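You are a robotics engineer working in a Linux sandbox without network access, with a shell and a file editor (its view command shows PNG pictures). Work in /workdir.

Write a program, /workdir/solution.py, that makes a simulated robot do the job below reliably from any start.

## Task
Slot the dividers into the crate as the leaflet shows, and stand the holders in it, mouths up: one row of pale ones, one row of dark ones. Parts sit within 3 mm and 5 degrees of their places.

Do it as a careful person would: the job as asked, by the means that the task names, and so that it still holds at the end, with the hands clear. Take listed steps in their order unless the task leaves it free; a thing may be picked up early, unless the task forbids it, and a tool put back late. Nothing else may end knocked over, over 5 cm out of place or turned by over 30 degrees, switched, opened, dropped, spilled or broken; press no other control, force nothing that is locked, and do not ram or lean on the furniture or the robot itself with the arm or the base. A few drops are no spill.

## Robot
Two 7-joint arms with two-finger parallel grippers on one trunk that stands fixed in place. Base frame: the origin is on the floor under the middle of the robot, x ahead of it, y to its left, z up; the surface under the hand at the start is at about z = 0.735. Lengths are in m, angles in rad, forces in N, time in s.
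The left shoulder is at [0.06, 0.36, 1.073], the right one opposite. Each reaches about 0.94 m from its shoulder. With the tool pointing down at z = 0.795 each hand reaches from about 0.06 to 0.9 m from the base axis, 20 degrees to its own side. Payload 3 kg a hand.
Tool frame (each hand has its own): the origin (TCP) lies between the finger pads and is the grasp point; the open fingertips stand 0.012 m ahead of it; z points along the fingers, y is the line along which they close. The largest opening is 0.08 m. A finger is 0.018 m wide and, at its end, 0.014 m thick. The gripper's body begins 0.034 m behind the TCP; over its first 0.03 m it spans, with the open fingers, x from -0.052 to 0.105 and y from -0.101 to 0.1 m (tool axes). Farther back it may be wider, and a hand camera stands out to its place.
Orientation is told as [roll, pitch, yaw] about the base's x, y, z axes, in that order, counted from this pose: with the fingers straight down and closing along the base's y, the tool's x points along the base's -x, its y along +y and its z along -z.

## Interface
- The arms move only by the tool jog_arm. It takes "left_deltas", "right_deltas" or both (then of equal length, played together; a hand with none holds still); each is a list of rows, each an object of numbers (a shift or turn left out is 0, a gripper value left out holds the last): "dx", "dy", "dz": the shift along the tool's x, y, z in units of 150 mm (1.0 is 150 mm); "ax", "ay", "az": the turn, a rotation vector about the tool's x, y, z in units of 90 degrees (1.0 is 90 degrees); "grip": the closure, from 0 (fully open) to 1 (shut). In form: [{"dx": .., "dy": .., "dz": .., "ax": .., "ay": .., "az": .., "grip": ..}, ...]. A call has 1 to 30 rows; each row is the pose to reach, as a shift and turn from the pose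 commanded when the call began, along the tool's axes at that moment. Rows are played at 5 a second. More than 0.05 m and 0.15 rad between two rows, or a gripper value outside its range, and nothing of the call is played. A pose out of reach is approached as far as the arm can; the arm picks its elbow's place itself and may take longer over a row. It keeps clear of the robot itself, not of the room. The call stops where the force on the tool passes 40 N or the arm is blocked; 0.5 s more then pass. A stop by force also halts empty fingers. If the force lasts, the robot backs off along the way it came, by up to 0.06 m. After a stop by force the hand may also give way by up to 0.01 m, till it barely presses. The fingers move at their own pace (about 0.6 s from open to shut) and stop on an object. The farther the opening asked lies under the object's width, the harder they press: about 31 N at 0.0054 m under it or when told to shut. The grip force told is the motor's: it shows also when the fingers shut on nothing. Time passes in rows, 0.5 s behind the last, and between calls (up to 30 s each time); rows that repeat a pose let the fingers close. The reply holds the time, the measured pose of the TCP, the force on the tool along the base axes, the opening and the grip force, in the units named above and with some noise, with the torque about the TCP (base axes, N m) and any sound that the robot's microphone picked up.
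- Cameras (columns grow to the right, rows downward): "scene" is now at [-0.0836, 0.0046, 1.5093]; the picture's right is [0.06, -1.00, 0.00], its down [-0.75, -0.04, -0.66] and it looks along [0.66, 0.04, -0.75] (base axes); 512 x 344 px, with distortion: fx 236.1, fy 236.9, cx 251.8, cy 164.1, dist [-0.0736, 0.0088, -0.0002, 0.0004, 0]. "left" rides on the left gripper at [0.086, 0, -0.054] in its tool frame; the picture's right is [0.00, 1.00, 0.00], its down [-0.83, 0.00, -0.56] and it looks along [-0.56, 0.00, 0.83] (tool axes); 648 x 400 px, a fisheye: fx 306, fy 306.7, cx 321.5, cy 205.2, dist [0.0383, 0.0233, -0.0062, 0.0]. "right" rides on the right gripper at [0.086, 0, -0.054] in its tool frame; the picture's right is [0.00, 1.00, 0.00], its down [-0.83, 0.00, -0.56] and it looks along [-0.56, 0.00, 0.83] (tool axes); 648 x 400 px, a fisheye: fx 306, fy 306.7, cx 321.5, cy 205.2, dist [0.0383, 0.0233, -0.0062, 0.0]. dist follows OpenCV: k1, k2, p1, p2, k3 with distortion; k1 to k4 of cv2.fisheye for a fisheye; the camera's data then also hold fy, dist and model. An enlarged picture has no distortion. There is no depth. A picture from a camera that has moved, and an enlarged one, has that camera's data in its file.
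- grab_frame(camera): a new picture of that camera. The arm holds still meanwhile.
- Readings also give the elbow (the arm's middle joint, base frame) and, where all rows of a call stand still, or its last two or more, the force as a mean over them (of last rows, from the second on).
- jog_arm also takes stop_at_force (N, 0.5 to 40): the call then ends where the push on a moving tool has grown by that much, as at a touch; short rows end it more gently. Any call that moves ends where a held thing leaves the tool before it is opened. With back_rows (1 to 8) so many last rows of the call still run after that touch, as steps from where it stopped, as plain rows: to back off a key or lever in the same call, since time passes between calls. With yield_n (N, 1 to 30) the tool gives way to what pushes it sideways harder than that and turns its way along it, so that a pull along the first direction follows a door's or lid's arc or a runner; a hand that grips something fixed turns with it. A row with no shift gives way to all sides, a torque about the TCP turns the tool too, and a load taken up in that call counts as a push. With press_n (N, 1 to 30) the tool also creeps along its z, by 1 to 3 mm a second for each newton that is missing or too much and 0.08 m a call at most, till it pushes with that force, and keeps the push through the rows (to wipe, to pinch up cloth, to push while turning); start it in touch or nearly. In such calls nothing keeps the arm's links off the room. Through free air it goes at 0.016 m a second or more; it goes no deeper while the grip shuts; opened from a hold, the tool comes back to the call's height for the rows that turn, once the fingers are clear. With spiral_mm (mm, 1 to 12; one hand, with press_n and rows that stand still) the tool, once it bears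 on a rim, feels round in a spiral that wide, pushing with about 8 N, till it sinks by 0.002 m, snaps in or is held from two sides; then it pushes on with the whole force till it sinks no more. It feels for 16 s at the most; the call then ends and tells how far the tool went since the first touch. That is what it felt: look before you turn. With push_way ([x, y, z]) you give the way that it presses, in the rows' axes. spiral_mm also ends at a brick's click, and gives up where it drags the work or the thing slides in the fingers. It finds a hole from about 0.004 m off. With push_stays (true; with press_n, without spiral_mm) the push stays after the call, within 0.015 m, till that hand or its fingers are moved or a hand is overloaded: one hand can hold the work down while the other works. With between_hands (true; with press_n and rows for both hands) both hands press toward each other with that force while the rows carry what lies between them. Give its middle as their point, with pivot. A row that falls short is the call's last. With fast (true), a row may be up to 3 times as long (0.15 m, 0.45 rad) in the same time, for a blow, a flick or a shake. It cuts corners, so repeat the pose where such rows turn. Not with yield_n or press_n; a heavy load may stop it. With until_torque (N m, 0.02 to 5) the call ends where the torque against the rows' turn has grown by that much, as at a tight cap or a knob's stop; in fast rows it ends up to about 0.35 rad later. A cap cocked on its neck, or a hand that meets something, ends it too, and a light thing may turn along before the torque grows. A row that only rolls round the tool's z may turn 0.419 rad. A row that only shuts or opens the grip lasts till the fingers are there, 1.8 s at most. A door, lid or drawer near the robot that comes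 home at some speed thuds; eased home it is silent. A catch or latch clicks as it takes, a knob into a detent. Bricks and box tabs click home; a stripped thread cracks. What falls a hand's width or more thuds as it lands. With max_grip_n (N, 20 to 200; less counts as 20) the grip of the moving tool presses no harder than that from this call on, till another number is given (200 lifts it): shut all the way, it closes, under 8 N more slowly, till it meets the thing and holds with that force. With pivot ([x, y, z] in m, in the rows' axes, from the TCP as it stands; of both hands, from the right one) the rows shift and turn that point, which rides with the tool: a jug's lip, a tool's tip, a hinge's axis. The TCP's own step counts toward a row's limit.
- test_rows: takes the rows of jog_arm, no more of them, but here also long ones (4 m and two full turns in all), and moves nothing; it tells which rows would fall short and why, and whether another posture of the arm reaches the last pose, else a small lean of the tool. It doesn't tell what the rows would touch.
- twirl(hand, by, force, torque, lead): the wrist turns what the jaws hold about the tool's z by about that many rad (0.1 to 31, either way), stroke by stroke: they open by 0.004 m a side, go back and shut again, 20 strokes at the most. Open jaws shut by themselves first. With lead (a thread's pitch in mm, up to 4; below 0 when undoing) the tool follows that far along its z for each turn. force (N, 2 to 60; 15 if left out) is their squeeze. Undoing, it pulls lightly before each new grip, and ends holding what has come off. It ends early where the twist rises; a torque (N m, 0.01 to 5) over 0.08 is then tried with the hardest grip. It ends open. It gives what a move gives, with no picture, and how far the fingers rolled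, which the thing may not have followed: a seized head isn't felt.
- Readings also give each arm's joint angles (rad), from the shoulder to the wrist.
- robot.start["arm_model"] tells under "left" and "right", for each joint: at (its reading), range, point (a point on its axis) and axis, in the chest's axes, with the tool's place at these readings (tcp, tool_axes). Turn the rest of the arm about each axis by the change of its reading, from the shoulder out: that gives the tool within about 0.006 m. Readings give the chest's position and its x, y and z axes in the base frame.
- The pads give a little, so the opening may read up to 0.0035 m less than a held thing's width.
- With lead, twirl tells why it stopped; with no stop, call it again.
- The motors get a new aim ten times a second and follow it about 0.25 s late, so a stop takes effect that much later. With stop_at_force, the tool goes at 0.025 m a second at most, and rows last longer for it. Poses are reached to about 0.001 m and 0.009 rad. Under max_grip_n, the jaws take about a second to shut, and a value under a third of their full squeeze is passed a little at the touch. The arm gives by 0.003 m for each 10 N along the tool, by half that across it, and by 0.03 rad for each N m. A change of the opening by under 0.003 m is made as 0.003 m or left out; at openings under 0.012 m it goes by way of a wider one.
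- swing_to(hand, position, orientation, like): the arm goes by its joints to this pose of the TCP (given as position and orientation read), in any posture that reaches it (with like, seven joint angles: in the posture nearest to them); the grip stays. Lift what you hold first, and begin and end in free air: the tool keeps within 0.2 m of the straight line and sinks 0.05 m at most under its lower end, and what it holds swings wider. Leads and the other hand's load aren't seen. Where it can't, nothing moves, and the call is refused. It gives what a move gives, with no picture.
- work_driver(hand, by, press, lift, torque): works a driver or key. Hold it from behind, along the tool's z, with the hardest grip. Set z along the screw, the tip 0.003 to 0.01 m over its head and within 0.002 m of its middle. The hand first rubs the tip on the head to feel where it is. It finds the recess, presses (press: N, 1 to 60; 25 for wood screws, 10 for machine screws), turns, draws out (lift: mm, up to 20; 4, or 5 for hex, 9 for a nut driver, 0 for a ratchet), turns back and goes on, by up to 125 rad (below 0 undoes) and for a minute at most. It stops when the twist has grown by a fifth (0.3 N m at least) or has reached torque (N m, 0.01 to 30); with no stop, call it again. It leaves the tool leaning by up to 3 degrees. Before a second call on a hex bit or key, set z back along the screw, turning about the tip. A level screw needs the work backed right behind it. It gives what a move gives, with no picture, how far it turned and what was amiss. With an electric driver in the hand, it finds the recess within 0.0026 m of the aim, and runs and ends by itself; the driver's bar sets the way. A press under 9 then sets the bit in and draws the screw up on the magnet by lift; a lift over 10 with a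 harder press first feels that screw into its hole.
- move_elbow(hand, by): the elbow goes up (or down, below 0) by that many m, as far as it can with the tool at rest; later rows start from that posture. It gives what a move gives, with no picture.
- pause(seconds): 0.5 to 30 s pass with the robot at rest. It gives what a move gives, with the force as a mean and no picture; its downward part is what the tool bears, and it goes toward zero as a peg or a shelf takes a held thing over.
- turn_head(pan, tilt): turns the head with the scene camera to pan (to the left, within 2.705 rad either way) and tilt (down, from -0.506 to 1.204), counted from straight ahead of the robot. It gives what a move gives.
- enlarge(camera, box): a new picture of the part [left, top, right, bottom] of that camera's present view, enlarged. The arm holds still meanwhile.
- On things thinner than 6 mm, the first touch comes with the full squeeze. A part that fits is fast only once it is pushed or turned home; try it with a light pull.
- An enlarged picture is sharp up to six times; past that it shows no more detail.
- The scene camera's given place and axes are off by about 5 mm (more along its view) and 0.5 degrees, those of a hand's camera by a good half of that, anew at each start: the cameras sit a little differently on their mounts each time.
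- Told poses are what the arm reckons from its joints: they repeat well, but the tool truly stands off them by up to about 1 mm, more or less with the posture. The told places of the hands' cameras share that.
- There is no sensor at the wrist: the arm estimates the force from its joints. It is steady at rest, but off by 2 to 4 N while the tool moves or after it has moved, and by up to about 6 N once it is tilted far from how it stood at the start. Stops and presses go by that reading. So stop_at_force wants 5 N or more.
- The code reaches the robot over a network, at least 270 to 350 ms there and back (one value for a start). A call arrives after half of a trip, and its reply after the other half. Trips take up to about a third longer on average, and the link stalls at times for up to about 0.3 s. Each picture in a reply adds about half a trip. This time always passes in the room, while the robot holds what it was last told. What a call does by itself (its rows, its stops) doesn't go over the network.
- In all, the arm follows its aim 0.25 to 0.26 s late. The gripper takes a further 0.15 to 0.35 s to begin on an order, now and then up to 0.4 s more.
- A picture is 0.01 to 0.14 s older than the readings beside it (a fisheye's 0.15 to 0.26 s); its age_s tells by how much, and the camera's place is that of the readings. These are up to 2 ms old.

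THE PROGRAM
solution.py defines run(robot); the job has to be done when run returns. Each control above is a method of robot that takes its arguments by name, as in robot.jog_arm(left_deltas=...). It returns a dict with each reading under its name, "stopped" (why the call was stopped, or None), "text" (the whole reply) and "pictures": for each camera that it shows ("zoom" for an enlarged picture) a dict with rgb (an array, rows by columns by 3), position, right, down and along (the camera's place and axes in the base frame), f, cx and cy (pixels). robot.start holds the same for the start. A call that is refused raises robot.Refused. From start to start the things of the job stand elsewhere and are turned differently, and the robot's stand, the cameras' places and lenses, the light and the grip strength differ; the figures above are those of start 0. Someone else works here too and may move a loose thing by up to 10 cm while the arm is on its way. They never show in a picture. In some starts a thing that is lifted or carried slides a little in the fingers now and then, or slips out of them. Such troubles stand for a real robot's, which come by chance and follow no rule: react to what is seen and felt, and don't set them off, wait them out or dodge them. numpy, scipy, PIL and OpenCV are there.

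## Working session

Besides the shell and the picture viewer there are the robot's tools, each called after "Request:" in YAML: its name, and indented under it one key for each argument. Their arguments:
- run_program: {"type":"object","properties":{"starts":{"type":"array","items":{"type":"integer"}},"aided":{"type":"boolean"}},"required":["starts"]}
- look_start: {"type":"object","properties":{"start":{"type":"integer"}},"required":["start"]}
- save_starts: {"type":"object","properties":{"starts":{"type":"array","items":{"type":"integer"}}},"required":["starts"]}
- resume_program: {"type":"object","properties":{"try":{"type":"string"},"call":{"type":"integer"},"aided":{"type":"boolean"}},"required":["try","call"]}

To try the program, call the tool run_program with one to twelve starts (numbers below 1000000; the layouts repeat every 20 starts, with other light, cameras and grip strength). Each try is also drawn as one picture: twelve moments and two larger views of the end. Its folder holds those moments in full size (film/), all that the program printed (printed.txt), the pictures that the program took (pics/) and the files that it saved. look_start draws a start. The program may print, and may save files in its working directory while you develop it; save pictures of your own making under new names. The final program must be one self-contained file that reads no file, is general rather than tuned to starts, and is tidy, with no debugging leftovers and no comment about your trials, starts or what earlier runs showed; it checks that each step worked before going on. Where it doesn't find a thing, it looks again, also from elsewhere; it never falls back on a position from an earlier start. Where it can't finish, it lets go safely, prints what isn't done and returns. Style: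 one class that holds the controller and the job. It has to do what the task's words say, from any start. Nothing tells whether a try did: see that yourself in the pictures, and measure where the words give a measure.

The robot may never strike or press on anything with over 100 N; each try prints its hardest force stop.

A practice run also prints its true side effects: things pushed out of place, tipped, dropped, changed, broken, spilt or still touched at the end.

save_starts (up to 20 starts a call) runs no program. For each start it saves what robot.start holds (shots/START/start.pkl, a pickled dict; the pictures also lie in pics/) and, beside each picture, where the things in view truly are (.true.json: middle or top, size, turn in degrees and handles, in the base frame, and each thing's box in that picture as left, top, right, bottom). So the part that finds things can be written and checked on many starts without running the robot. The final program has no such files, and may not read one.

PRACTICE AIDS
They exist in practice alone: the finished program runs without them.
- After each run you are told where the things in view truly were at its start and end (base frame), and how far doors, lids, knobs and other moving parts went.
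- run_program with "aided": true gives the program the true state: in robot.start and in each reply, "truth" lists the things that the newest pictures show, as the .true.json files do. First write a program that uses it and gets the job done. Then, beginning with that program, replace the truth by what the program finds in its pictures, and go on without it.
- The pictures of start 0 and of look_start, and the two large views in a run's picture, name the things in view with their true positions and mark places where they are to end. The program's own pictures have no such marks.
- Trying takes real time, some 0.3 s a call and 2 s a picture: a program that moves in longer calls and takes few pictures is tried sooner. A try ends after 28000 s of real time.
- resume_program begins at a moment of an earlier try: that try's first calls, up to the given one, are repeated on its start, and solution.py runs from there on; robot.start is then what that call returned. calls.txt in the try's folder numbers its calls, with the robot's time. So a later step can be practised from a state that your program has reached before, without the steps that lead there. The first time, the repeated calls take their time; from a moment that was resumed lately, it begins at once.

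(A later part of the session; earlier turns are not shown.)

```bash
cd /workdir && ls && wc -l src/*.py && cat build.sh && sed -n 1,420p src/c_job.py
```

```text
build.sh
cal.pkl
cam.py
cap.py
chk.py
dev.py
ev.sh
lint.py
make_final.py
mont.py
pics
replay.py
runs
shots
show.sh
solution.py
src
start0
t1.py
t10.py
t11.py
t12.py
t13.py
t14.py
t15.py
t16.py
t17.py
t18.py
t19.py
t2.py
t20.py
t21.py
t22.py
t23.py
t24.py
t25.py
t26.py
t27.py
t28.py
t29.py
t3.py
t30.py
t31.py
t32.py
t33.py
t34.py
t35.py
t36.py
t37.py
t38.py
t39.py
t4.py
t40.py
t41.py
t42.py
t43.py
t44.py
t45.py
t5.py
t6.py
t7.py
t8.py
t9.py
tmp
   308 src/a_geom.py
   343 src/b_vision.py
  1212 src/c_job.py
    41 src/y_drill.py
    28 src/y_resume.py
    11 src/y_slide.py
    11 src/y_snap.py
    29 src/y_topple.py
    66 src/z_harness.py
  2049 total
#!/bin/bash
cd /workdir; cat src/a_geom.py src/b_vision.py src/c_job.py src/z_harness.py $(for x in "$@"; do echo src/y_$x.py; done) > solution.py; python3 -c "import solution"
# ------------------------------------------------------------------------ controller and job

HANDS = ("left", "right")
SIDE = {"left": 1, "right": -1}
OTHER = {"left": "right", "right": "left"}
HOLDERS = ("pale", "dark")
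COUNTS = {"long": 1, "short": 3, "pale": 4, "dark": 4}        # in the leaflet's order
WORK_AREA = ((0.20, 0.95), (-0.70, 0.75))
SAFE_HEIGHT = HOLDER_H + 0.02                                 # over the crate's floor
SAFE_LEVEL = TABLE + CRATE_FLOOR + SAFE_HEIGHT                # what is carried stays over this
FLAT = (0.01, 0.01, 0, 0, 0, 0.1)                             # leeways of a thing's pose
NEARLY_FLAT = (0.01, 0.01, 0.0005, 0.002, 0.002, 0.1)
FREE = (0.01, 0.01, 0.01, 0.1, 0.1, 0.1)
IN_FINGERS = (0.002, 0.0005, 0.002, 0.015, 0.02, 0.01)
GOOD_FIT, SURE_FIT = 0.5, 0.66
SKEWS = (0, -0.25, 0.25, -0.5, 0.5, -0.75, 0.75)
UNFIT = 20                                                    # a cost that rules a plan out


def from_above(tool):
    return tool[2, 2] < -0.35


def symmetries(kind):
    """The turns that leave a part as it was."""
    count = 4 if kind in HOLDERS else 2
    return [turned(0, 0, 2 * np.pi * k / count) for k in range(count)]


def make_grip(pose, width, spare=0.016, cost=0.0, skew=0.0):
    """A way to hold a part: the tool's pose in the part's frame and the width between the pads.
    The open hand may come in rolled by `skew`; the part then turns to the pads as they shut."""
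    return Record(pose=pose, way_in=pose @ turned(skew, 0, 0), width=width, cost=cost, skew=skew,
                  opening=round(min(width + spare + 0.024 * abs(skew), MAX_OPENING), 3), taker=None, dangle=0.0)


def lying(kind):
    """The pose of a part that lies on the floor round the origin, its length along x."""
    if kind in HOLDERS:
        return frame((-HOLDER_H / 2, 0, FOOT), turn((0, np.pi / 2 - TAPER, 0)))
    return frame((0, BOARD_H / 2, BOARD_T / 2), turn((np.pi / 2, 0, 0)))


@lru_cache(None)
def pinches(kind, skews=(0,)):
    """Grips from above that fit into the crate: on a holder's wall, on a divider's top edge."""
    if kind in HOLDERS:
        z = HOLDER_H - 0.017
        wall = frame((0, HOLDER_WALL / 2 - half_width(z), z), turn((TAPER, 0, 0)))
        return [make_grip(wall @ turned(0, 0, yaw) @ frame(axes=TOOL_DOWN), HOLDER_WALL, 0.017)
                for yaw in (0, np.pi)]
    offsets = (0, -0.04, -0.11, -0.135) if kind == "long" else (-0.02, -0.045, -0.056)
    return [make_grip(frame((x, 0, BOARD_H - 0.009), TOOL_DOWN), BOARD_T, cost=1.5 * k + 8 * abs(skew), skew=skew)
            for (k, x), skew in product(enumerate(offsets), skews)]


@lru_cache(None)
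def holder_grips():
    """Grips for moving a holder outside the crate: across it at many angles, or on a wall."""
    grips = []
    for angle, z, depth, yaw in product(np.radians((0, 25, 35, 45, 55, 65, 90, 115, 135)),
                                        (0.03, 0.06, 0.088), (0.028, 0.012), (0, np.pi)):
        back = turn((0, angle, 0))[:, 2]
        spot = z * UP + back * ((MODELS["pale"].hull[0] @ back).max() - z * back[2] - depth)
        if abs(spot[0]) < half_width(spot[2]) - 0.008 and 0.012 < spot[2] < 0.106:
            axes = turn((0, angle, 0)) @ turn((0, 0, yaw)) @ TOOL_DOWN
            grips.append(make_grip(frame(spot, axes), 2 * half_width(spot[2]), cost=0.028 / depth))
    return grips + pinches("pale")


@lru_cache(None)
def passing_grips(kind):
    """Grips on a fallen divider, across its width or on its bottom edge, each with a pinch by
    which the other hand can take it over. Held off its middle, the divider may swivel and dangle."""
    grips = []
    for k, x in enumerate((0.045, 0.08, 0.11, 0.14) if kind == "long" else (0.06, 0.04, 0.02, 0.07)):
        for side, bite, roll, pitch in product((-1, 1), (0.012, 0.0065, 0.0045, 0.0033),
                                               (0, -0.06, 0.06, -0.2, 0.2, -0.33, 0.33), (0, -0.3)):
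            axes = np.c_[(1, 0, 0), (0, 0, side), (0, -side, 0)]
            tip = frame((x, side * (BOARD_T / 2 - bite - abs(roll) * BOARD_H / 2 + 0.008 * abs(pitch)),
                         BOARD_H / 2), axes)
            grips.append(make_grip(tip @ turned(roll, pitch, 0) @ upright(0, 0, -FINGERTIP), BOARD_H, 0.009,
                                   0.4 * k + 0.015 / bite + 8 * abs(roll) + 3 * abs(pitch)))
        grips += [make_grip(frame((x, 0, 0.009)), BOARD_T, cost=0.4 * k + 2 + 8 * abs(skew), skew=skew)
                  for skew in SKEWS]
    for grip in grips:
        takers = (pinch for pinch in pinches(kind) if hand_gap(grip, grip.pose, pinch, pinch.pose) > 0.01)
        grip.taker = next(takers, None)
        grip.dangle = np.linalg.norm(MODELS[kind].hull[0] - grip.pose[:3, 3], axis=1).max()
    return [grip for grip in grips if grip.taker]


def hand_gap(giver, giver_pose, taker, taker_pose):
    """How near two hands with these grips come to each other, also as they come and go."""
    solids = np.vstack([carry(giver_pose @ upright(0, 0, -back), hand_solids(giver.opening)) for back in (0, 0.07)])
    return distances(carry(taker_pose, hand_skin(taker.opening)), solids).min()


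def rescue_grips(kind):
    return holder_grips() if kind in HOLDERS else passing_grips(kind)


class CrateJob:
    """Drives the robot through the job and keeps track of where the things are.

    A part is "loose", "held", "placed", "lost" or, once a search for it has failed, "missing".
    A loose part that doesn't stand upright on the table or in its rack is astray.
    """

    def __init__(self, robot):
        self.robot = robot
        self.readings = dict(robot.start)
        self.aim = {hand: self.tool(hand) for hand in HANDS}
        self.errors = {camera: np.zeros(6) for camera in (*HANDS, "scene")}
        self.head = told_pose(robot.start["pictures"]["scene"])
        self.mount = {hand: inverse(self.tool(hand)) @ told_pose(robot.start["pictures"][hand])
                      for hand in HANDS}
        self.held = {hand: None for hand in HANDS}
        self.crate = None
        self.fixtures, self.parts, self.spots = [], [], []
        self.lane = NO_SOLIDS                                 # room that has been cleared for a hand

    # ---- moving

    def tool(self, hand):
        axes = Rotation.from_euler("xyz", self.readings[hand + "_orientation"]).as_matrix()
        return frame(self.readings[hand + "_position"], axes @ TOOL_DOWN)

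    def opening(self, hand):
        return round(self.readings[hand + "_opening"], 4)

    def shoulder(self, hand):
        return np.add(self.readings["chest position"], self.robot.start["arm_model"][hand]["point"][0])

    def roll_middle(self, hand):
        return np.mean(self.robot.start["arm_model"][hand]["range"][6])

    def wrist_middle(self, hand, position):
        """The tool's yaw at this position when the last joint is in the middle of its range."""
        x, y, _ = position - self.shoulder(hand)
        return np.arctan2(y, x) + SIDE[hand] * self.roll_middle(hand)

    def yaw_and_tilt(self, hand, pose):
        """Splits a tool pose into a yaw in the wrist's range and a tilt about a level axis."""
        _, _, z, w = Rotation.from_matrix(pose[:3, :3] @ TOOL_DOWN).as_quat()
        centre = self.wrist_middle(hand, pose[:3, 3])
        yaw = centre + wrap(2 * np.arctan2(z, w) - centre)
        return yaw, Rotation.from_matrix(turn((0, 0, -yaw)) @ pose[:3, :3] @ TOOL_DOWN).as_rotvec()

    def strain(self, hand, pose):
        """How awkward a tool pose is for the arm; over 1 it is taken as out of reach."""
        yaw, tilt = self.yaw_and_tilt(hand, pose)
        twisted = abs(yaw - self.wrist_middle(hand, pose[:3, 3]))
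        span = np.linalg.norm((pose[:3, 3] - 0.21 * pose[:3, 2] - self.shoulder(hand)) * (1, 1, 0.9))
        return max((twisted / 2.55) ** 4, (span / 0.785) ** 12, (0.22 / span) ** 4,
                   (np.linalg.norm(tilt) / 1.25) ** 2)

    def line(self, hand, start, goal, step=0.04, turn_step=0.13, ease=True):
        """Tool poses along a straight line, one for each row."""
        (yaw_a, tilt_a), (yaw_b, tilt_b) = (self.yaw_and_tilt(hand, p) for p in (start, goal))
        angle = abs(yaw_b - yaw_a) + np.linalg.norm(tilt_b - tilt_a)
        rows = max(np.linalg.norm(goal[:3, 3] - start[:3, 3]) / step, angle / turn_step)
        paces = np.ones(int(rows) + 1)
        if ease:
            paces = np.r_[0.33, 0.67, paces[1:], 0.67, 0.33]
        return [frame(start[:3, 3] + s * (goal[:3, 3] - start[:3, 3]),
                      turn((0, 0, yaw_a + s * (yaw_b - yaw_a)))
                      @ turn(tilt_a + s * (tilt_b - tilt_a)) @ TOOL_DOWN)
                for s in np.cumsum(paces) / paces.sum()]

    def row(self, hand, pose, opening=None):
        values = untwist(inverse(self.aim[hand]) @ pose) / np.repeat((0.15, np.pi / 2), 3)
        row = dict(zip(("dx", "dy", "dz", "ax", "ay", "az"), values.tolist()))
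        return row if opening is None else dict(row, grip=1 - opening / MAX_OPENING)

    def play(self, hand, poses, opening=None, **options):
        """Plays tool poses as rows. Returns whether the arm got to the last one."""
        while poses:
            angles = [np.linalg.norm(untwist(inverse(self.aim[hand]) @ p)[3:]) for p in poses[:30]]
            count = next((k for k, angle in enumerate(angles) if angle > 2.9), len(angles))
            rows = [self.row(hand, pose, opening) for pose in poses[:count]]
            goal, poses = poses[count - 1], poses[count:]
            reply = self.robot.jog_arm(**{hand + "_deltas": rows}, **options)
            self.readings.update(reply)
            miss = untwist(inverse(goal) @ self.tool(hand))
            if reply["stopped"] or np.linalg.norm(miss[:3]) > 0.005 or np.linalg.norm(miss[3:]) > 0.04:
                self.aim[hand] = self.tool(hand)
                return False
            self.aim[hand] = goal
        return True

    def move(self, hand, goal, step=0.04, **options):
        return self.play(hand, self.line(hand, self.aim[hand], goal, step), **options)

    def rise(self, hand, by, step=0.03):
        return self.move(hand, upright(0, 0, by) @ self.aim[hand], step)

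    def back_off(self, hand, by):
        return self.move(hand, self.aim[hand] @ upright(0, 0, -by), 0.02)

    def set_opening(self, hand, opening):
        self.play(hand, [self.aim[hand]] * 3, opening)

    def squeezing(self, hand):
        return self.readings[hand + "_grip_force"] > 10

    def in_reach(self, hand, stops):
        """Asks the robot whether the hand can go from where it is through these poses."""
        stops = [self.aim[hand], *stops]
        poses = [pose for a, b in zip(stops, stops[1:]) for pose in self.line(hand, a, b, 0.3, 0.8, False)]
        try:
            reply = self.robot.test_rows(**{hand + "_deltas": [self.row(hand, p) for p in poses[:30]]})
        except self.robot.Refused:
            return False
        return "fall short" not in reply["text"]

    def things(self, without=()):
        """Everything known to stand on the table."""
        return [thing for thing in (self.crate, *self.fixtures, *self.parts)
                if thing and thing.state in ("loose", "placed")
                and not any(thing is other for other in without)]

    def clearance(self, points, poses, without=()):
        """How near points that ride on the tool come to the table and the things on it."""
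        obstacles = np.vstack([hulls(self.things(without)), [TABLE_TOP]])
        return distances(np.vstack([carry(pose, points) for pose in poses]), obstacles).min()

    def outline(self, hand):
        """Points all over the hand and its load, in the tool frame."""
        load = self.held[hand]
        points = hand_skin(round(self.opening(hand), 2))
        return np.vstack([points, carry(load.grasp, skin(load.model.hull, 0.012))]) if load else points

    def cross(self, hand, goal, opening=None):
        """Goes up, across and down to a pose in free air, round or over the leaflet."""
        start, points = self.aim[hand], self.outline(hand)
        hang = max(-(points @ pose[2, :3]).min() for pose in (start, *self.line(hand, start, goal)))
        if self.held[hand]:
            hang = max(hang, self.held[hand].grip.dangle)
        lowest = max(SAFE_LEVEL + hang, min(start[2, 3], goal[2, 3]))
        routes = []
        for level, back in ((lowest, 0), (lowest, 0.08), (lowest, 0.16), (lowest + 0.06, 0),
                            (max(lowest, TABLE + LEAFLET_H + hang + 0.03), 0)):
            stops = [upright(0, 0, max(0, level - p[2, 3])) @ p for p in (start, goal)]
            if back:
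                stops[1:1] = [upright(-back if p[0, 3] > 0.4 + back else 0, 0, 0) @ p for p in stops]
            across = [pose for a, b in zip(stops, stops[1:]) for pose in self.line(hand, a, b, 0.03)]
            routes.append((self.clearance(points, across), [start, *stops, goal]))
            if routes[-1][0] > 0.015:
                break
        stops = max(routes, key=lambda route: route[0])[1]
        poses = [pose for a, b in zip(stops, stops[1:]) if not np.allclose(a, b, atol=1e-4)
                 for pose in self.line(hand, a, b)]
        return self.play(hand, poses + [goal], opening)

    def travel(self, hand, goal, opening=None):
        self.stand_by(OTHER[hand], goal[:3, 3])
        return self.cross(hand, goal, opening)

    def rest(self, hand, pose):
        """Takes an idle hand to a pose high over the table, and its arm to a plain posture."""
        if np.allclose(self.aim[hand], pose, atol=0.02):
            return
        arrived = self.cross(hand, pose)
        wound_up = np.abs(self.readings[hand + "_joint angles"])[[0, 2, 4]].max() > 1.8
        with suppress(self.robot.Refused):
            if (wound_up or not arrived) and self.aim[hand][2, 3] > SAFE_LEVEL + 0.1:
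                self.swing(hand, pose)
            if self.readings[hand + "_elbow"][2] < self.shoulder(hand)[2] + 0.29:
                self.readings.update(self.robot.move_elbow(hand=hand, by=0.2))

    def swing(self, hand, pose):
        """Goes to a pose in free air by the joints, into a posture like that of the start."""
        roll = SIDE[hand] * (self.yaw_and_tilt(hand, pose)[0] - self.wrist_middle(hand, pose[:3, 3]))
        like = [*self.robot.start[hand + "_joint angles"][:6], self.roll_middle(hand) + roll]
        angles = Rotation.from_matrix(pose[:3, :3] @ TOOL_DOWN).as_euler("xyz")
        self.readings.update(self.robot.swing_to(hand=hand, position=pose[:3, 3].tolist(),
                                                 orientation=angles.tolist(), like=np.array(like).tolist()))
        self.aim[hand] = pose if np.allclose(self.tool(hand), pose, atol=0.02) else self.tool(hand)

    def park(self, *hands):
        """Takes hands to the sides, out of the head camera's way."""
        for hand in hands:
            self.rest(hand, upright(0.44, 0.50 * SIDE[hand], 1.12, -0.3 * SIDE[hand]) @ frame(axes=TOOL_DOWN))

    def stand_by(self, hand, spot):
        """Takes a hand to its own side of the crate and of a spot, with its camera on the crate."""
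        side, (x, y, _) = SIDE[hand], self.crate.pose[:3, 3] if self.crate else spot
        if side * spot[1] + 0.28 > side * y + 0.43:
            return self.park(hand)
        here = min(x, 0.52), y + side * 0.43
        self.rest(hand, upright(*here, 1.09, np.arctan2(y - here[1], x - here[0]))
                  @ turned(0, -0.35, 0) @ frame(axes=TOOL_DOWN))

    # ---- taking pictures

    def view_of(self, camera, picture):
        view = make_view(camera, picture, self.errors[camera])
        solids = []
        for hand in HANDS:
            if hand == camera:
                view.tool, view.opening = view.told @ inverse(self.mount[hand]), self.opening(hand)
                gripper = carry(view.tool, hand_solids(view.opening))
                solids += [gripper[0], *gripper[4:]]
            else:
                tool, elbow = self.tool(hand), np.array(self.readings[hand + "_elbow"])
                solids += [*carry(tool, hand_solids(self.opening(hand))),
                           beam(self.shoulder(hand), elbow, 0.065),
                           beam(elbow, carry(tool, (0, 0, -0.21)), 0.06)]
        view.hands = np.array(solids)
        return view

    def look(self, camera):
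        return self.view_of(camera, self.robot.grab_frame(camera=camera)["pictures"][camera])

    def zoom(self, camera, point, width):
        """An enlarged picture that shows about this width round a point."""
        lens = self.robot.start["pictures"][camera]
        told = self.head if camera == "scene" else self.tool(camera) @ self.mount[camera]
        rows, columns, _ = lens["rgb"].shape
        size = np.full(2, min(lens["f"] * width / np.linalg.norm(point - told[:3, 3]), rows))
        if camera == "scene":
            size[1] *= rows / columns
        centre = project(Record(lens=lens, told=told, error=self.errors[camera]), point)
        corner = np.clip(centre - size / 2, 0, (columns, rows) - size)
        box = [int(value) for value in (*corner, *(corner + size))]
        return self.view_of(camera, self.robot.enlarge(camera=camera, box=box)["pictures"]["zoom"])

    def zoom_on(self, thing, camera="scene"):
        return self.zoom(camera, carry(thing.pose, middle(thing.model)), 0.46)

    def look_around(self):
        """Pictures of the whole work area, from the head and from the parked hands."""
        self.park(*HANDS)
        return ([self.zoom("scene", (x, y, TABLE + 0.08), 0.64)
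                 for x, y in product((0.4, 0.7), (-0.43, 0.02, 0.47))] + [self.look(hand) for hand in HANDS])

    def study(self, hand, centre, yaws):
        """Pictures of a spot on the table, taken by a hand from several sides."""
        views = []
        for yaw in yaws:
            poses = [upright(centre[0] - back, centre[1], TABLE + 0.27, yaw) @ frame((-0.04, 0, 0), TOOL_DOWN)
                     for back in np.arange(0, 0.3, 0.03)]
            for pose in poses:
                if self.strain(hand, pose) < 1 and self.clearance(self.outline(hand), [pose]) > 0.03:
                    self.travel(hand, pose, MAX_OPENING)
                    views.append(self.look(hand))
                    break
        return views

    def study_spot(self, centre):
        """Pictures of a spot from the nearer hand and from the head."""
        hand = "left" if centre[1] > 0 else "right"
        yaw = self.wrist_middle(hand, np.array([*centre[:2], TABLE]))
        views = self.study(hand, centre, yaw + SIDE[hand] * np.array([-2.0, 0, 2.0]))
        self.park(*HANDS)
        return views + [self.zoom("scene", (*centre[:2], TABLE + 0.05), 0.64)]

    # ---- finding and measuring things

    @staticmethod
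    def new_thing(kind, pose):
        return Record(kind=kind, model=MODELS[kind], pose=pose, state="loose", astray=False,
                      score=0.0, source=pose, place=None, grip=None, grasp=None, failures=[])

    def stands_free(self, thing, pose, share=0.0):
        """Whether a thing at this pose would keep out of the other things, but for this share of it."""
        points = skin(thing.model.hull, 0.006)
        inner = points + np.clip(middle(thing.model) - points, -0.003, 0.003)
        return (distances(carry(pose, inner), self.hiding(thing)) < -0.001).mean() <= share

    def hiding(self, thing):
        """The solids that may hide a thing: all other things, the held ones included."""
        return hulls(self.things([thing]) + [load for load in self.held.values()
                                             if load and load is not thing])

    def colour_of(self, views, holder):
        ring = np.array([(s * (MOUTH - 0.003), t, HOLDER_H - RIM_SAG + 0.001) for s in (-1, 1)
                         for t in np.linspace(-0.012, 0.012, 7)])
        rim = carry(holder.pose, np.vstack([ring, ring[:, [1, 0, 2]]]))
        return "pale" if tone(views, rim, self.hiding(holder)).mean() > 105 else "dark"

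    def standing(self, views, kind, region, yaws=None, count=8, step=0.0015):
        """Fitted guesses at where things of this kind stand upright in a region, the best first."""
        model = MODELS[kind]
        z = TABLE + RACK_FLOOR * (kind in ("long", "short"))
        if yaws is None:
            yaws = np.arange(0, 90, 3) if kind in HOLDERS else np.arange(0, 180, 1.5)
        found = []
        for _, x, y, yaw in search(views, model.points[model.top] + z * UP, model.ways[model.top],
                                   region, np.radians(yaws), count, step):
            thing = self.new_thing(kind, upright(x, y, z, yaw))
            if self.stands_free(thing, thing.pose):
                fit = fit_pose(views, model, thing.pose, self.hiding(thing), FLAT, (8, 5, 3, 2, 2))
                thing.pose, thing.score = fit.pose, fit.score
                found.append((fit, thing))
        most = max((fit.count for fit, _ in found), default=0)
        if kind in ("long", "short"):                         # the crate's walls look like dividers
            found = [(fit, thing) for fit, thing in found
                     if distances(carry(thing.pose, model.points), hulls([self.crate])).min() > 0.008]
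        return [thing for fit, thing in sorted(found, key=lambda pair: -evidence(pair[0]))
                if fit.count > 0.3 * most and self.stands_free(thing, thing.pose)]

    def calibrate(self, views, things, reaches):
        """Finds the cameras' mounting errors from pictures of the same things and of the pads.

        The arms stand a little off their told poses, so each of their pictures has its own shift.
        """
        starts = [thing.pose for thing in things]
        hiding = [self.hiding(thing) for thing in things]
        pads = [(Record(**{**vars(view), "hands": NO_SOLIDS}), PADS[side],
                 view.tool @ upright(0, side * view.opening / 2, 0), NO_SOLIDS)
                for view in views if view.camera in HANDS for side in PADS]

        def scenes(values):
            errors, moves, shifts = np.split(values.reshape(-1, 3), (6, 6 + len(things)))
            for error, value in zip(self.errors.values(), errors.reshape(3, 6)):
                error[:] = value
            for thing, start, (x, y, yaw) in zip(things, starts, moves):
                thing.pose = start @ upright(x, y, 0, yaw)
```

```bash
cd /workdir && sed -n 420,820p src/c_job.py
```

```text
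                thing.pose = start @ upright(x, y, 0, yaw)
            return pads + [(view, thing.model, frame(shift * (view.camera in HANDS)) @ thing.pose, solids)
                           for thing, solids in zip(things, hiding) for view, shift in zip(views, shifts)]

        spread = [*(3 * [0.003] + 3 * [0.005]) * 2, *3 * [0.006], *3 * [0.009],
                  *(0.01, 0.01, 0.05) * len(things), *3 * len(views) * [0.0006]]
        start = np.r_[np.concatenate(list(self.errors.values())), np.zeros(len(spread) - 18)]
        scenes(fit_edges(scenes, spread, reaches, start)[0])
        self.trace("pads", [round(float(agreement(pads[k:k + 2])[0]), 2) for k in range(0, len(pads), 2)])

    def place_head(self, views):
        """Finds roughly how far the head's camera is off, from where it shows the measured crate."""
        model, pose = self.crate.model, self.crate.pose
        poses = np.array([frame(shift) @ pose for shift in product(np.linspace(-0.033, 0.033, 23), repeat=3)])
        scores = np.zeros(len(poses))
        for view in views:
            seen = in_sight(view, carry(pose, model.points), carry(pose, model.solids))
            if seen.sum() > 10:
                scores += seen.sum() * scan(view, model, poses, seen, 2)
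        fit = max((fit_pose(views, model, poses[k], NO_SOLIDS, (0.01, 0.01, 0.01, 0, 0, 0))
                   for k in np.argsort(-scores)[:6]), key=evidence)
        self.errors["scene"][:3] += (pose - fit.pose)[:3, 3] @ self.head[:3, :3]
        self.trace("head", fit, self.errors["scene"])

    def find_crate(self, views, region):
        """Looks for the crate in a region. Its y axis is made to point away from the robot."""
        known, self.crate = self.crate, None
        found = self.standing(views, "crate", region, np.arange(-180, 0, 2), 3, 0.002)
        self.trace("crate", found[:2])
        self.crate = found[0] if found and found[0].score > 0.3 else known
        return self.crate is not known

    def get_bearings(self):
        """Finds the crate, the leaflet and the parts, and calibrates the cameras on them."""
        views, centre = self.look_around(), ((0.33, 0.85), (-0.3, 0.35))
        overview = self.look("scene")
        self.fixtures = self.standing([overview], "leaflet", ((0.6, 1.15), (-0.4, 0.4)),
                                      np.arange(-130, -50, 1.5), 10, 0.004)[:1]
        head = [view for view in views if view.camera == "scene"]
        if not (self.find_crate(head, centre) or self.find_crate(self.study_spot((0.5, 0.0)), centre)):
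            return False
        close = [view for hand in HANDS for view in self.study(
            hand, self.crate.pose[:3, 3],
            heading(self.crate.pose) + np.pi / 2 - SIDE[hand] * np.array([-0.2, 1.25, 2.7]))]
        self.find_crate(close, centre)
        self.calibrate(close, [self.crate], (14, 12, 10, 8, 6, 4, 3, 2))
        views = self.look_around()
        self.place_head([view for view in views if view.camera == "scene"])
        self.calibrate(views + close, [self.crate], (6, 5, 4, 3, 2, 2))
        self.trace("calibrated", self.errors, self.crate, self.fixtures)
        for kind, count in (("pale", 24), ("long", 8), ("short", 30)):
            for thing in self.standing(views, kind, WORK_AREA, count=count):
                thing.kind = self.colour_of(views, thing) if kind in HOLDERS else kind
                wanted = sum(part.kind == thing.kind for part in self.parts) < COUNTS[thing.kind]
                if wanted and thing.score > 0.45 and self.stands_free(thing, thing.pose):
                    self.parts.append(thing)
        self.calibrate(views + close, [self.crate, *self.parts], (5, 4, 3, 2, 2))
        for leaflet in self.fixtures:
            leaflet.pose = fit_pose([overview, *views], leaflet.model, leaflet.pose, self.hiding(leaflet),
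                                    (0.02, 0.02, 0, 0, 0, 0.05), (20, 14, 8, 5, 3, 2)).pose
        self.trace("calibrated", self.errors, self.crate, self.parts, self.fixtures)
        self.fixtures += [self.new_thing(part.kind + " rack", part.pose) for part in self.parts
                          if part.kind not in HOLDERS]
        xs, ys, _ = np.transpose([thing.pose[:3, 3] for thing in (self.crate, *self.parts)])
        self.spots = np.array(list(product(np.arange(xs.min(), xs[0] + 0.12, 0.02),
                                           np.arange(ys.min(), ys.max() + 0.01, 0.02), [TABLE + 0.015])))
        for kind, count in COUNTS.items():
            for _ in range(count - sum(part.kind == kind for part in self.parts)):
                self.parts.append(self.new_thing(kind, self.crate.pose))
                self.parts[-1].state = "lost"
        return True

    def update_crate(self, views):
        """Measures the crate again, together with the parts in it, which hide much of it. If it
        was moved, it is searched for where the head has a picture of it. Returns success."""
        crate, model = self.crate, self.crate.model
        placed = [part for part in self.parts if part.state == "placed"]
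        others = hulls(self.things([crate, *placed]) + [load for load in self.held.values() if load])
        for part in placed:
            model = joined(model, part.model, inverse(crate.pose) @ part.pose)

        def refine(pose):
            return fit_pose(views, model, pose, others, NEARLY_FLAT, (8, 5, 3, 2, 2))

        before, wide = crate.pose, any(view.camera == "scene" for view in views)
        fit = refine(before)
        if wide and fit.score < 0.6:
            x, y, _ = before[:3, 3]
            rim = crate.model.top
            for _, x, y, yaw in search(views, crate.model.points[rim] + TABLE * UP, crate.model.ways[rim],
                                       ((x - 0.13, x + 0.13), (y - 0.13, y + 0.13)),
                                       heading(before) + np.radians(np.arange(-40, 40, 2)), 6, 0.002):
                fit = max(fit, refine(upright(x, y, TABLE, yaw)), key=lambda f: f.score)
        self.trace("crate", crate, fit.score, untwist(inverse(before) @ fit.pose))
        found = fit.score > (GOOD_FIT if wide else 0.6)
        if found:
            crate.pose = upright(*fit.pose[:2, 3], TABLE, heading(fit.pose))
            for part in placed:
                part.pose = crate.pose @ inverse(before) @ part.pose
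        return found

    def update(self, part, views):
        """Measures a loose part again where it was last seen. Returns whether it is there."""
        others = self.hiding(part)
        starts = [part.pose]
        if part.kind not in HOLDERS:
            starts.append(max((part.pose @ upright(x, 0, 0) for x in np.arange(-0.04, 0.04, 0.002)),
                              key=lambda pose: agreement([(v, part.model, pose, others) for v in views])[0]))
        fit = max((fit_pose(views, part.model, pose, others, FREE if part.astray else NEARLY_FLAT,
                            (8, 5, 3, 2, 2), frame(middle(part.model))) for pose in starts), key=evidence)
        self.trace("update", part, fit.score, untwist(inverse(part.pose) @ fit.pose))
        if fit.score > GOOD_FIT:
            part.pose = fit.pose if part.astray else upright(*fit.pose[:2, 3], part.pose[2, 3], heading(fit.pose))
        return fit.score > GOOD_FIT

    def find_standing(self, part, views, centre, span):
        """Looks for a lost part that stands upright near a point. Returns success."""
        for guess in self.standing(views, part.kind, [(at - span, at + span) for at in centre[:2]]):
            same = part.kind not in HOLDERS or self.colour_of(views, guess) == part.kind
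            if guess.score > 0.55 and same:
                part.pose, part.state, part.astray = guess.pose, "loose", False
                self.trace("standing", guess)
                return True
        return False

    def fallen(self, part, views, centre):
        """The best fit of a lost part in any orientation near a point, or in one of its places."""
        model, others, pivot = part.model, self.hiding(part), frame(middle(part.model))
        views = [unexplained(view, self.things()) for view in views]

        def best(poses, reaches):
            fits = [fit_pose(views, model, pose, others, FREE, reaches, pivot) for pose in poses]
            self.trace("fits", " ".join(f"{fit.score:.2f}" for fit in fits))
            return sorted((fit for fit in fits if self.stands_free(part, fit.pose, 0.1)),
                          key=lambda fit: -fit.score * fit.count / (fit.count + 60))

        places = [self.crate.pose @ place for place in self.free_places(part.kind)]
        flips = [pivot @ turned(*vector) @ inverse(pivot) for vector in ((0, 0, 0), (np.pi, 0, 0))]
        fits = best(places + search_space(views, model, centre, self.things(), 48), (10, 8, 6, 4, 3))
        fits = best([fit.pose @ flip for fit in fits[:4] for flip in flips], (8, 6, 4, 3, 2, 2))
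        return fits[0] if fits else Record(score=0.0, count=0)

    def search_for(self, part):
        """Looks closely for a lost part, from where it was last seen outward. Returns success."""
        last = carry(part.pose, middle(part.model))[:2]
        areas = sorted(product((0.42, 0.7), (-0.45, -0.15, 0.15, 0.45)), key=lambda area: np.linalg.norm(area - last))
        best, shown = Record(score=GOOD_FIT), None
        for centre in (last, *areas):
            views = self.study_spot(centre)
            if self.find_standing(part, views, centre, 0.17):
                return True
            fit = self.fallen(part, views, centre)
            if fit.score > best.score and fit.count > 250:
                best, shown = fit, views
            if best.score > SURE_FIT:
                break
        if shown:
            part.pose, part.state, part.astray = best.pose, "loose", True
            self.trace("fallen", part, best)
            self.settle(part, shown)
        return bool(shown)

    def find_lost(self, states):
        """Checks all loose things, then searches for the parts that are in these states."""
        views = self.look_around()
        self.update_crate(views)
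        for part in self.parts:
            if part.state == "loose" and not self.update(part, views):
                part.state = "lost"
        lost = [part for part in self.parts if part.state in states]
        for part in [part for part in lost if not self.find_standing(part, views, part.pose[:3, 3], 0.2)]:
            if not self.search_for(part):
                part.state = "missing"

    def measure_load(self, hand, own):
        """Measures how the part lies in the fingers, where it can slide and swivel between the
        pads. The hand's own picture shows that poorly, so the other cameras look on from aside.
        Returns how far the part's corners have moved there since it was last measured, or None
        if it doesn't show."""
        load, tool = self.held[hand], own.tool
        others, clasp = hulls(self.things()), inverse(load.grip.pose)
        load.pose = tool @ load.grasp
        views = [own, *(self.zoom_on(load, camera) for camera in (OTHER[hand], "scene"))]
        for view in views[1:]:
            fit = fit_pose([view], self.crate.model, self.crate.pose, self.hiding(self.crate),
                           (0.0015, 0.0015, 0.0015, 0, 0, 0))
            view.told = self.crate.pose @ inverse(fit.pose) @ view.told
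        self.trace("views", hand, views)

        def refine(grasp):
            return fit_pose(views, load.model, tool @ grasp, others, IN_FINGERS, (5, 4, 3, 2, 2), inverse(grasp))

        def slide(grasp):
            return untwist(grasp @ load.grip.pose) * (1, 0, 1, 0, 1, 0)

        before = slide(load.grasp)
        fit = refine(twist(before) @ clasp)
        for swivel in (0.4, 1.8):
            grasps = np.array([twist(before + (x, 0, z, 0, pitch, 0)) @ clasp for x, z, pitch in product(
                np.linspace(-0.012, 0.012, 13), np.linspace(-0.008, 0.016, 13), np.arange(-swivel, swivel, 0.025))])
            scores = np.zeros(len(grasps))
            for view in views:
                seen = in_sight(view, carry(load.pose, load.model.points),
                                np.vstack([carry(load.pose, load.model.solids), others]))
                if seen.sum() > 10:
                    scores += seen.sum() * scan(view, load.model, tool @ grasps, seen, 1.5)
            other = max((refine(grasps[k]) for k in np.argsort(-scores)[:5]), key=lambda f: f.score)
            self.trace("  fits", fit.score, other.score, untwist(inverse(tool) @ other.pose @ load.grip.pose))
            if other.score > fit.score + 0.04:
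                fit = other
            if fit.score > GOOD_FIT:
                load.pose, load.grasp = fit.pose, inverse(tool) @ fit.pose
                break
        self.trace("load", load, fit.score, untwist(load.grasp @ load.grip.pose))
        corners = carry(clasp, load.model.hull[0])
        moved = np.abs(carry(twist(slide(load.grasp)), corners) - carry(twist(before), corners)).max()
        return moved if fit.score > 0.35 else None

    # ---- planning

    def free_places(self, kind):
        """The empty places for this kind in the crate's frame, from left to right."""
        if kind == "long":
            places = [upright(0, 0, CRATE_FLOOR)]
        elif kind == "short":
            places = [upright(k * PITCH, 0, CRATE_FLOOR, np.pi / 2) for k in (-1, 0, 1)]
        else:
            row = PITCH / 2 if kind == "pale" else -PITCH / 2
            places = [upright(k * PITCH, row, CRATE_FLOOR) for k in (-1.5, -0.5, 0.5, 1.5)]
        taken = [part.place for part in self.parts if part.state == "placed"]
        return [place for place in places if not any(np.allclose(place, t) for t in taken)]

    @staticmethod
    def approach(tool):
        """Tool poses that sample the ways to and from a working pose."""
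        return ([tool @ upright(0, 0, -back) for back in (0, 0.03, 0.06, 0.10)]
                + [upright(0, 0, up) @ tool for up in (0.04, 0.14)])

    def cost(self, hand, tool, opening, without):
        """The cost of gripping or letting go at a tool pose."""
        poses = self.approach(tool)
        strain = max(self.strain(hand, poses[k]) for k in (0, 3, -1))
        if strain > 1:
            return 5 * UNFIT + strain
        room = self.clearance(hand_skin(opening), poses[:1], without)
        if room >= 0.003:
            room = min(room, self.clearance(hand_skin(opening), poses[1:], without))
        return strain + (UNFIT - 100 * room + 1 if room < 0.003 else 200 * max(0, 0.012 - room))

    def effort(self, hand, part, tool):
        """A cost that favours the nearer hand, and shuns what has failed on this part before."""
        failed = sum(h == hand and np.allclose(pose, tool, atol=0.02) for h, pose in part.failures)
        return 2 * np.linalg.norm(tool[:3, 3] - self.shoulder(hand)) + 5 * failed

    def pickups(self, part, pose, grips, without):
        """All fit ways to take a part at this pose with one of these grips, the cheapest first."""
        plans = []
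        for grip, symmetry in product(grips, symmetries(part.kind)):
            tool = pose @ symmetry @ grip.way_in
            for hand in HANDS if from_above(tool) else ():
                cost = grip.cost + self.cost(hand, tool, grip.opening, [part, *without])
                cost += self.effort(hand, part, tool)
                if cost < UNFIT:
                    plans.append(Record(cost=cost, hand=hand, part=part, grip=grip, symmetry=symmetry,
                                        tools=[tool], goal=None))
        return sorted(plans, key=lambda plan: plan.cost)

    def best_place(self, hand, part, grip, grasp, without=()):
        """(cost, place, the same place turned to suit the hand) for a part that a hand holds."""
        places = self.free_places(part.kind)[::SIDE[hand]]
        strays = hulls([p for p in self.things([part, *without]) if p.astray])
        options = []
        for (k, place), symmetry in product(enumerate(places), symmetries(part.kind)):
            pose = self.crate.pose @ place @ symmetry
            body = np.vstack([carry(upright(0, 0, z) @ pose, skin(part.model.hull, 0.01)) for z in (0, 0.06)])
            cost = self.cost(hand, pose @ inverse(grasp), grip.opening, [part, *without]) + 3 * k
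            options.append((cost + UNFIT * (distances(body, strays).min() < 0.001), place, place @ symmetry))
            if symmetry[0, 0] < 0 and k == 0 and min(option[0] for option in options) < 1:
                break
        return min(options, key=lambda option: option[0])

    def direct_plans(self, part, without=()):
        """Plans that take a part straight into the crate."""
        plans, seen = [], []
        for plan in self.pickups(part, part.pose, pinches(part.kind, SKEWS if part.astray else (0,)), without):
            if not any(hand == plan.hand and grip is plan.grip for hand, grip in seen):
                seen.append((plan.hand, plan.grip))
                cost, _, place = self.best_place(plan.hand, part, plan.grip, inverse(plan.grip.pose), without)
                plan.tools.append(self.crate.pose @ place @ plan.grip.pose)
                plan.cost += cost + 2 * np.linalg.norm((plan.tools[1] - plan.tools[0])[:3, 3])
                plans.append(plan)
        return [plan for plan in plans if plan.cost < UNFIT]

    def free_spots(self, part, need):
        """A few bare spots on the table; while dividers are due, well away from their work."""
        room = np.minimum(distances(self.spots, self.hiding(part)), distances(self.spots + 0.09 * UP, self.lane))
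        busy = [p for p in self.parts if p.kind not in HOLDERS and p.state != "placed"]
        away = distances(self.spots, hulls(busy + [self.crate])) if busy else 0.2
        rank = (np.minimum(room, need + 0.03) + 2 * np.minimum(away, 0.15)
                - 0.08 * np.linalg.norm(self.spots[:, :2] - (0.45, part.pose[1, 3] / 2), axis=1))
        spots = []
        for k in np.argsort(-rank):
            if room[k] > need and all(np.linalg.norm(self.spots[k] - spot) > 0.08 for spot in spots):
                spots.append(self.spots[k])
        return spots[:4]

    def bare_poses(self, part, need, count):
        """(cost, pose) for frames on the bare spots, each turned `count` times by 45 degrees."""
        return [(0.5 * k, upright(x, y, TABLE, turns * np.pi / 4))
                for k, (x, y, _) in enumerate(self.free_spots(part, need)) for turns in range(count)]

    def holder_rests(self, holder, without=()):
        """(cost, pose) for the ways to leave a holder on the table: upright, or else lying so that
        a slanting grip can stand it up next."""
        slanting = [grip for grip in holder_grips() if np.isclose(grip.pose[2, 2], -np.sqrt(0.5))]
        rests = self.bare_poses(holder, 0.058, 2)
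        for cost, spot in self.bare_poses(holder, 0.075, 8):
            pose = spot @ lying(holder.kind)
            rests += [(4 + cost + plan.cost, pose) for plan in self.pickups(holder, pose, slanting, without)[:1]]
        return rests

    def best_rest(self, hand, part, grip, grasp, rests, without=()):
        """(cost, pose): the one of these rests that is best for a grip, turned to suit the hand."""
        options = [(9 * UNFIT, None)]
        for (cost, rest), symmetry in product(rests, symmetries(part.kind)):
            tool = rest @ symmetry @ inverse(grasp)
            if from_above(tool):
                options.append((cost + self.cost(hand, tool, grip.opening, [part, *without]), rest @ symmetry))
        return min(options, key=lambda option: option[0])

    @staticmethod
    def meeting(hand, grip):
        """A divider's pose in mid-air at which this hand's grip and the pinch of the other hand
        both come from their own sides."""
        a, b = grip.pose[:3, 2] * (0, 1, 1), grip.taker.pose[:3, 2]
        leftward = SIDE[hand] * (b - a) / np.linalg.norm(b - a)
        upward = np.cross((1, 0, 0), leftward)
        upward *= -1 if upward @ (a + b) > 0 else 1
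        axes = np.array([np.cross(leftward, upward), leftward, upward])
        spot = 0.48, 0, max(1.03, SAFE_LEVEL + 0.8 * grip.dangle)
        return frame(spot - axes @ (grip.pose[:3, 3] + grip.taker.pose[:3, 3]) / 2, axes)

    def rescue_plans(self, part, without=()):
        """Plans that pass a divider to the other hand, or set a holder on a bare spot."""
        pickups = self.pickups(part, part.pose, rescue_grips(part.kind), without)
        plans = [plan for stands_it_up in (True, False)
                 for plan in [plan for plan in pickups if from_above(plan.grip.pose) == stands_it_up][:20]]
        rests = self.holder_rests(part, without) if plans and part.kind in HOLDERS else []
        for plan in plans:
            grip, taker = plan.grip, plan.grip.taker
            if taker:
                plan.goal = self.meeting(plan.hand, grip)
                cost = taker.cost + self.best_place(OTHER[plan.hand], part, taker, inverse(taker.pose), without)[0]
            else:
                cost, plan.goal = self.best_rest(plan.hand, part, grip, inverse(grip.pose), rests, without)
            plan.cost += cost
            if plan.cost < UNFIT:
                plan.tools.append(plan.goal @ grip.pose)
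        return [plan for plan in plans if plan.cost < UNFIT]

    def way_out(self, part, flat, way, without):
        """The least shift along `way` after which a part that lies flat can be gripped, with the
        tool's pose for that grip; None if something is in the way or the work area ends."""
        low, high = self.spots.min(0) - 0.03, self.spots.max(0) + 0.03
        solids = hulls(self.things([part, *without]))
        body = carry(part.pose, skin(part.model.hull, 0.01))
        for shift in np.arange(0.02, 0.2, 0.02)[:, None] * way:
            centre = (body.mean(0) + shift)[:2]
            if (centre < low[:2]).any() or (centre > high[:2]).any() or distances(body + shift, solids).min() < -0.006:
                return None
            plans = self.pickups(part, frame(shift) @ flat, rescue_grips(part.kind), without)
            if plans and plans[0].cost < UNFIT / 2:
                return shift + 0.015 * way, plans[0].tools[0]
        return None

    def push_plans(self, part, without=(), rise=0.012):
        """Plans that push a fallen part into the open with the shut fingertips, along its length
        if they can. They press on its top only if it lies flat to within `rise`."""
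        size, centre = np.ptp(part.model.hull[0], axis=0), carry(part.pose, middle(part.model))
        x, y, z = part.pose[:3, size.argmax()]
        level, plans = upright(*centre[:2], TABLE, np.arctan2(y, x)), []
        for angles in ((0, 180), (90, 270), (30, 150, 210, 330)) if abs(z) < 0.7 else ():
            for track in (level @ turned(0, 0, angle) for angle in np.radians(angles)):
                out = self.way_out(part, level @ lying(part.kind), track[:3, 0], without)
                for extra, spot, on_top in self.touches(part, track, rise) if out else ():
                    plans += self.strokes(part, spot, on_top, *out, extra, without)
            if plans:
                break
        return plans

    @staticmethod
    def touches(part, track, rise):
        """(cost, frame, whether on top) for the spots from which fingertips can move a part along
        a track's x axis: behind it, or on it, where friction takes it along."""
        body = carry(inverse(track) @ part.pose, skin(part.model.hull, 0.003))
        flat = body[:, 2].max() < np.ptp(part.model.hull[0], axis=0).min() + rise
        for y in (0, -0.017, 0.017):
            x, _, z = body[np.abs(body[:, 1] - y) < 0.012].T
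            height = max(z[x < x.min() + 0.005].mean() - 0.003, 0.001)
            yield 80 * abs(y), track @ upright(x.min() - 0.006, y, height), False
            for at in x.max() * np.array([0.45, 0.85, 0.05]) if flat else ():
```

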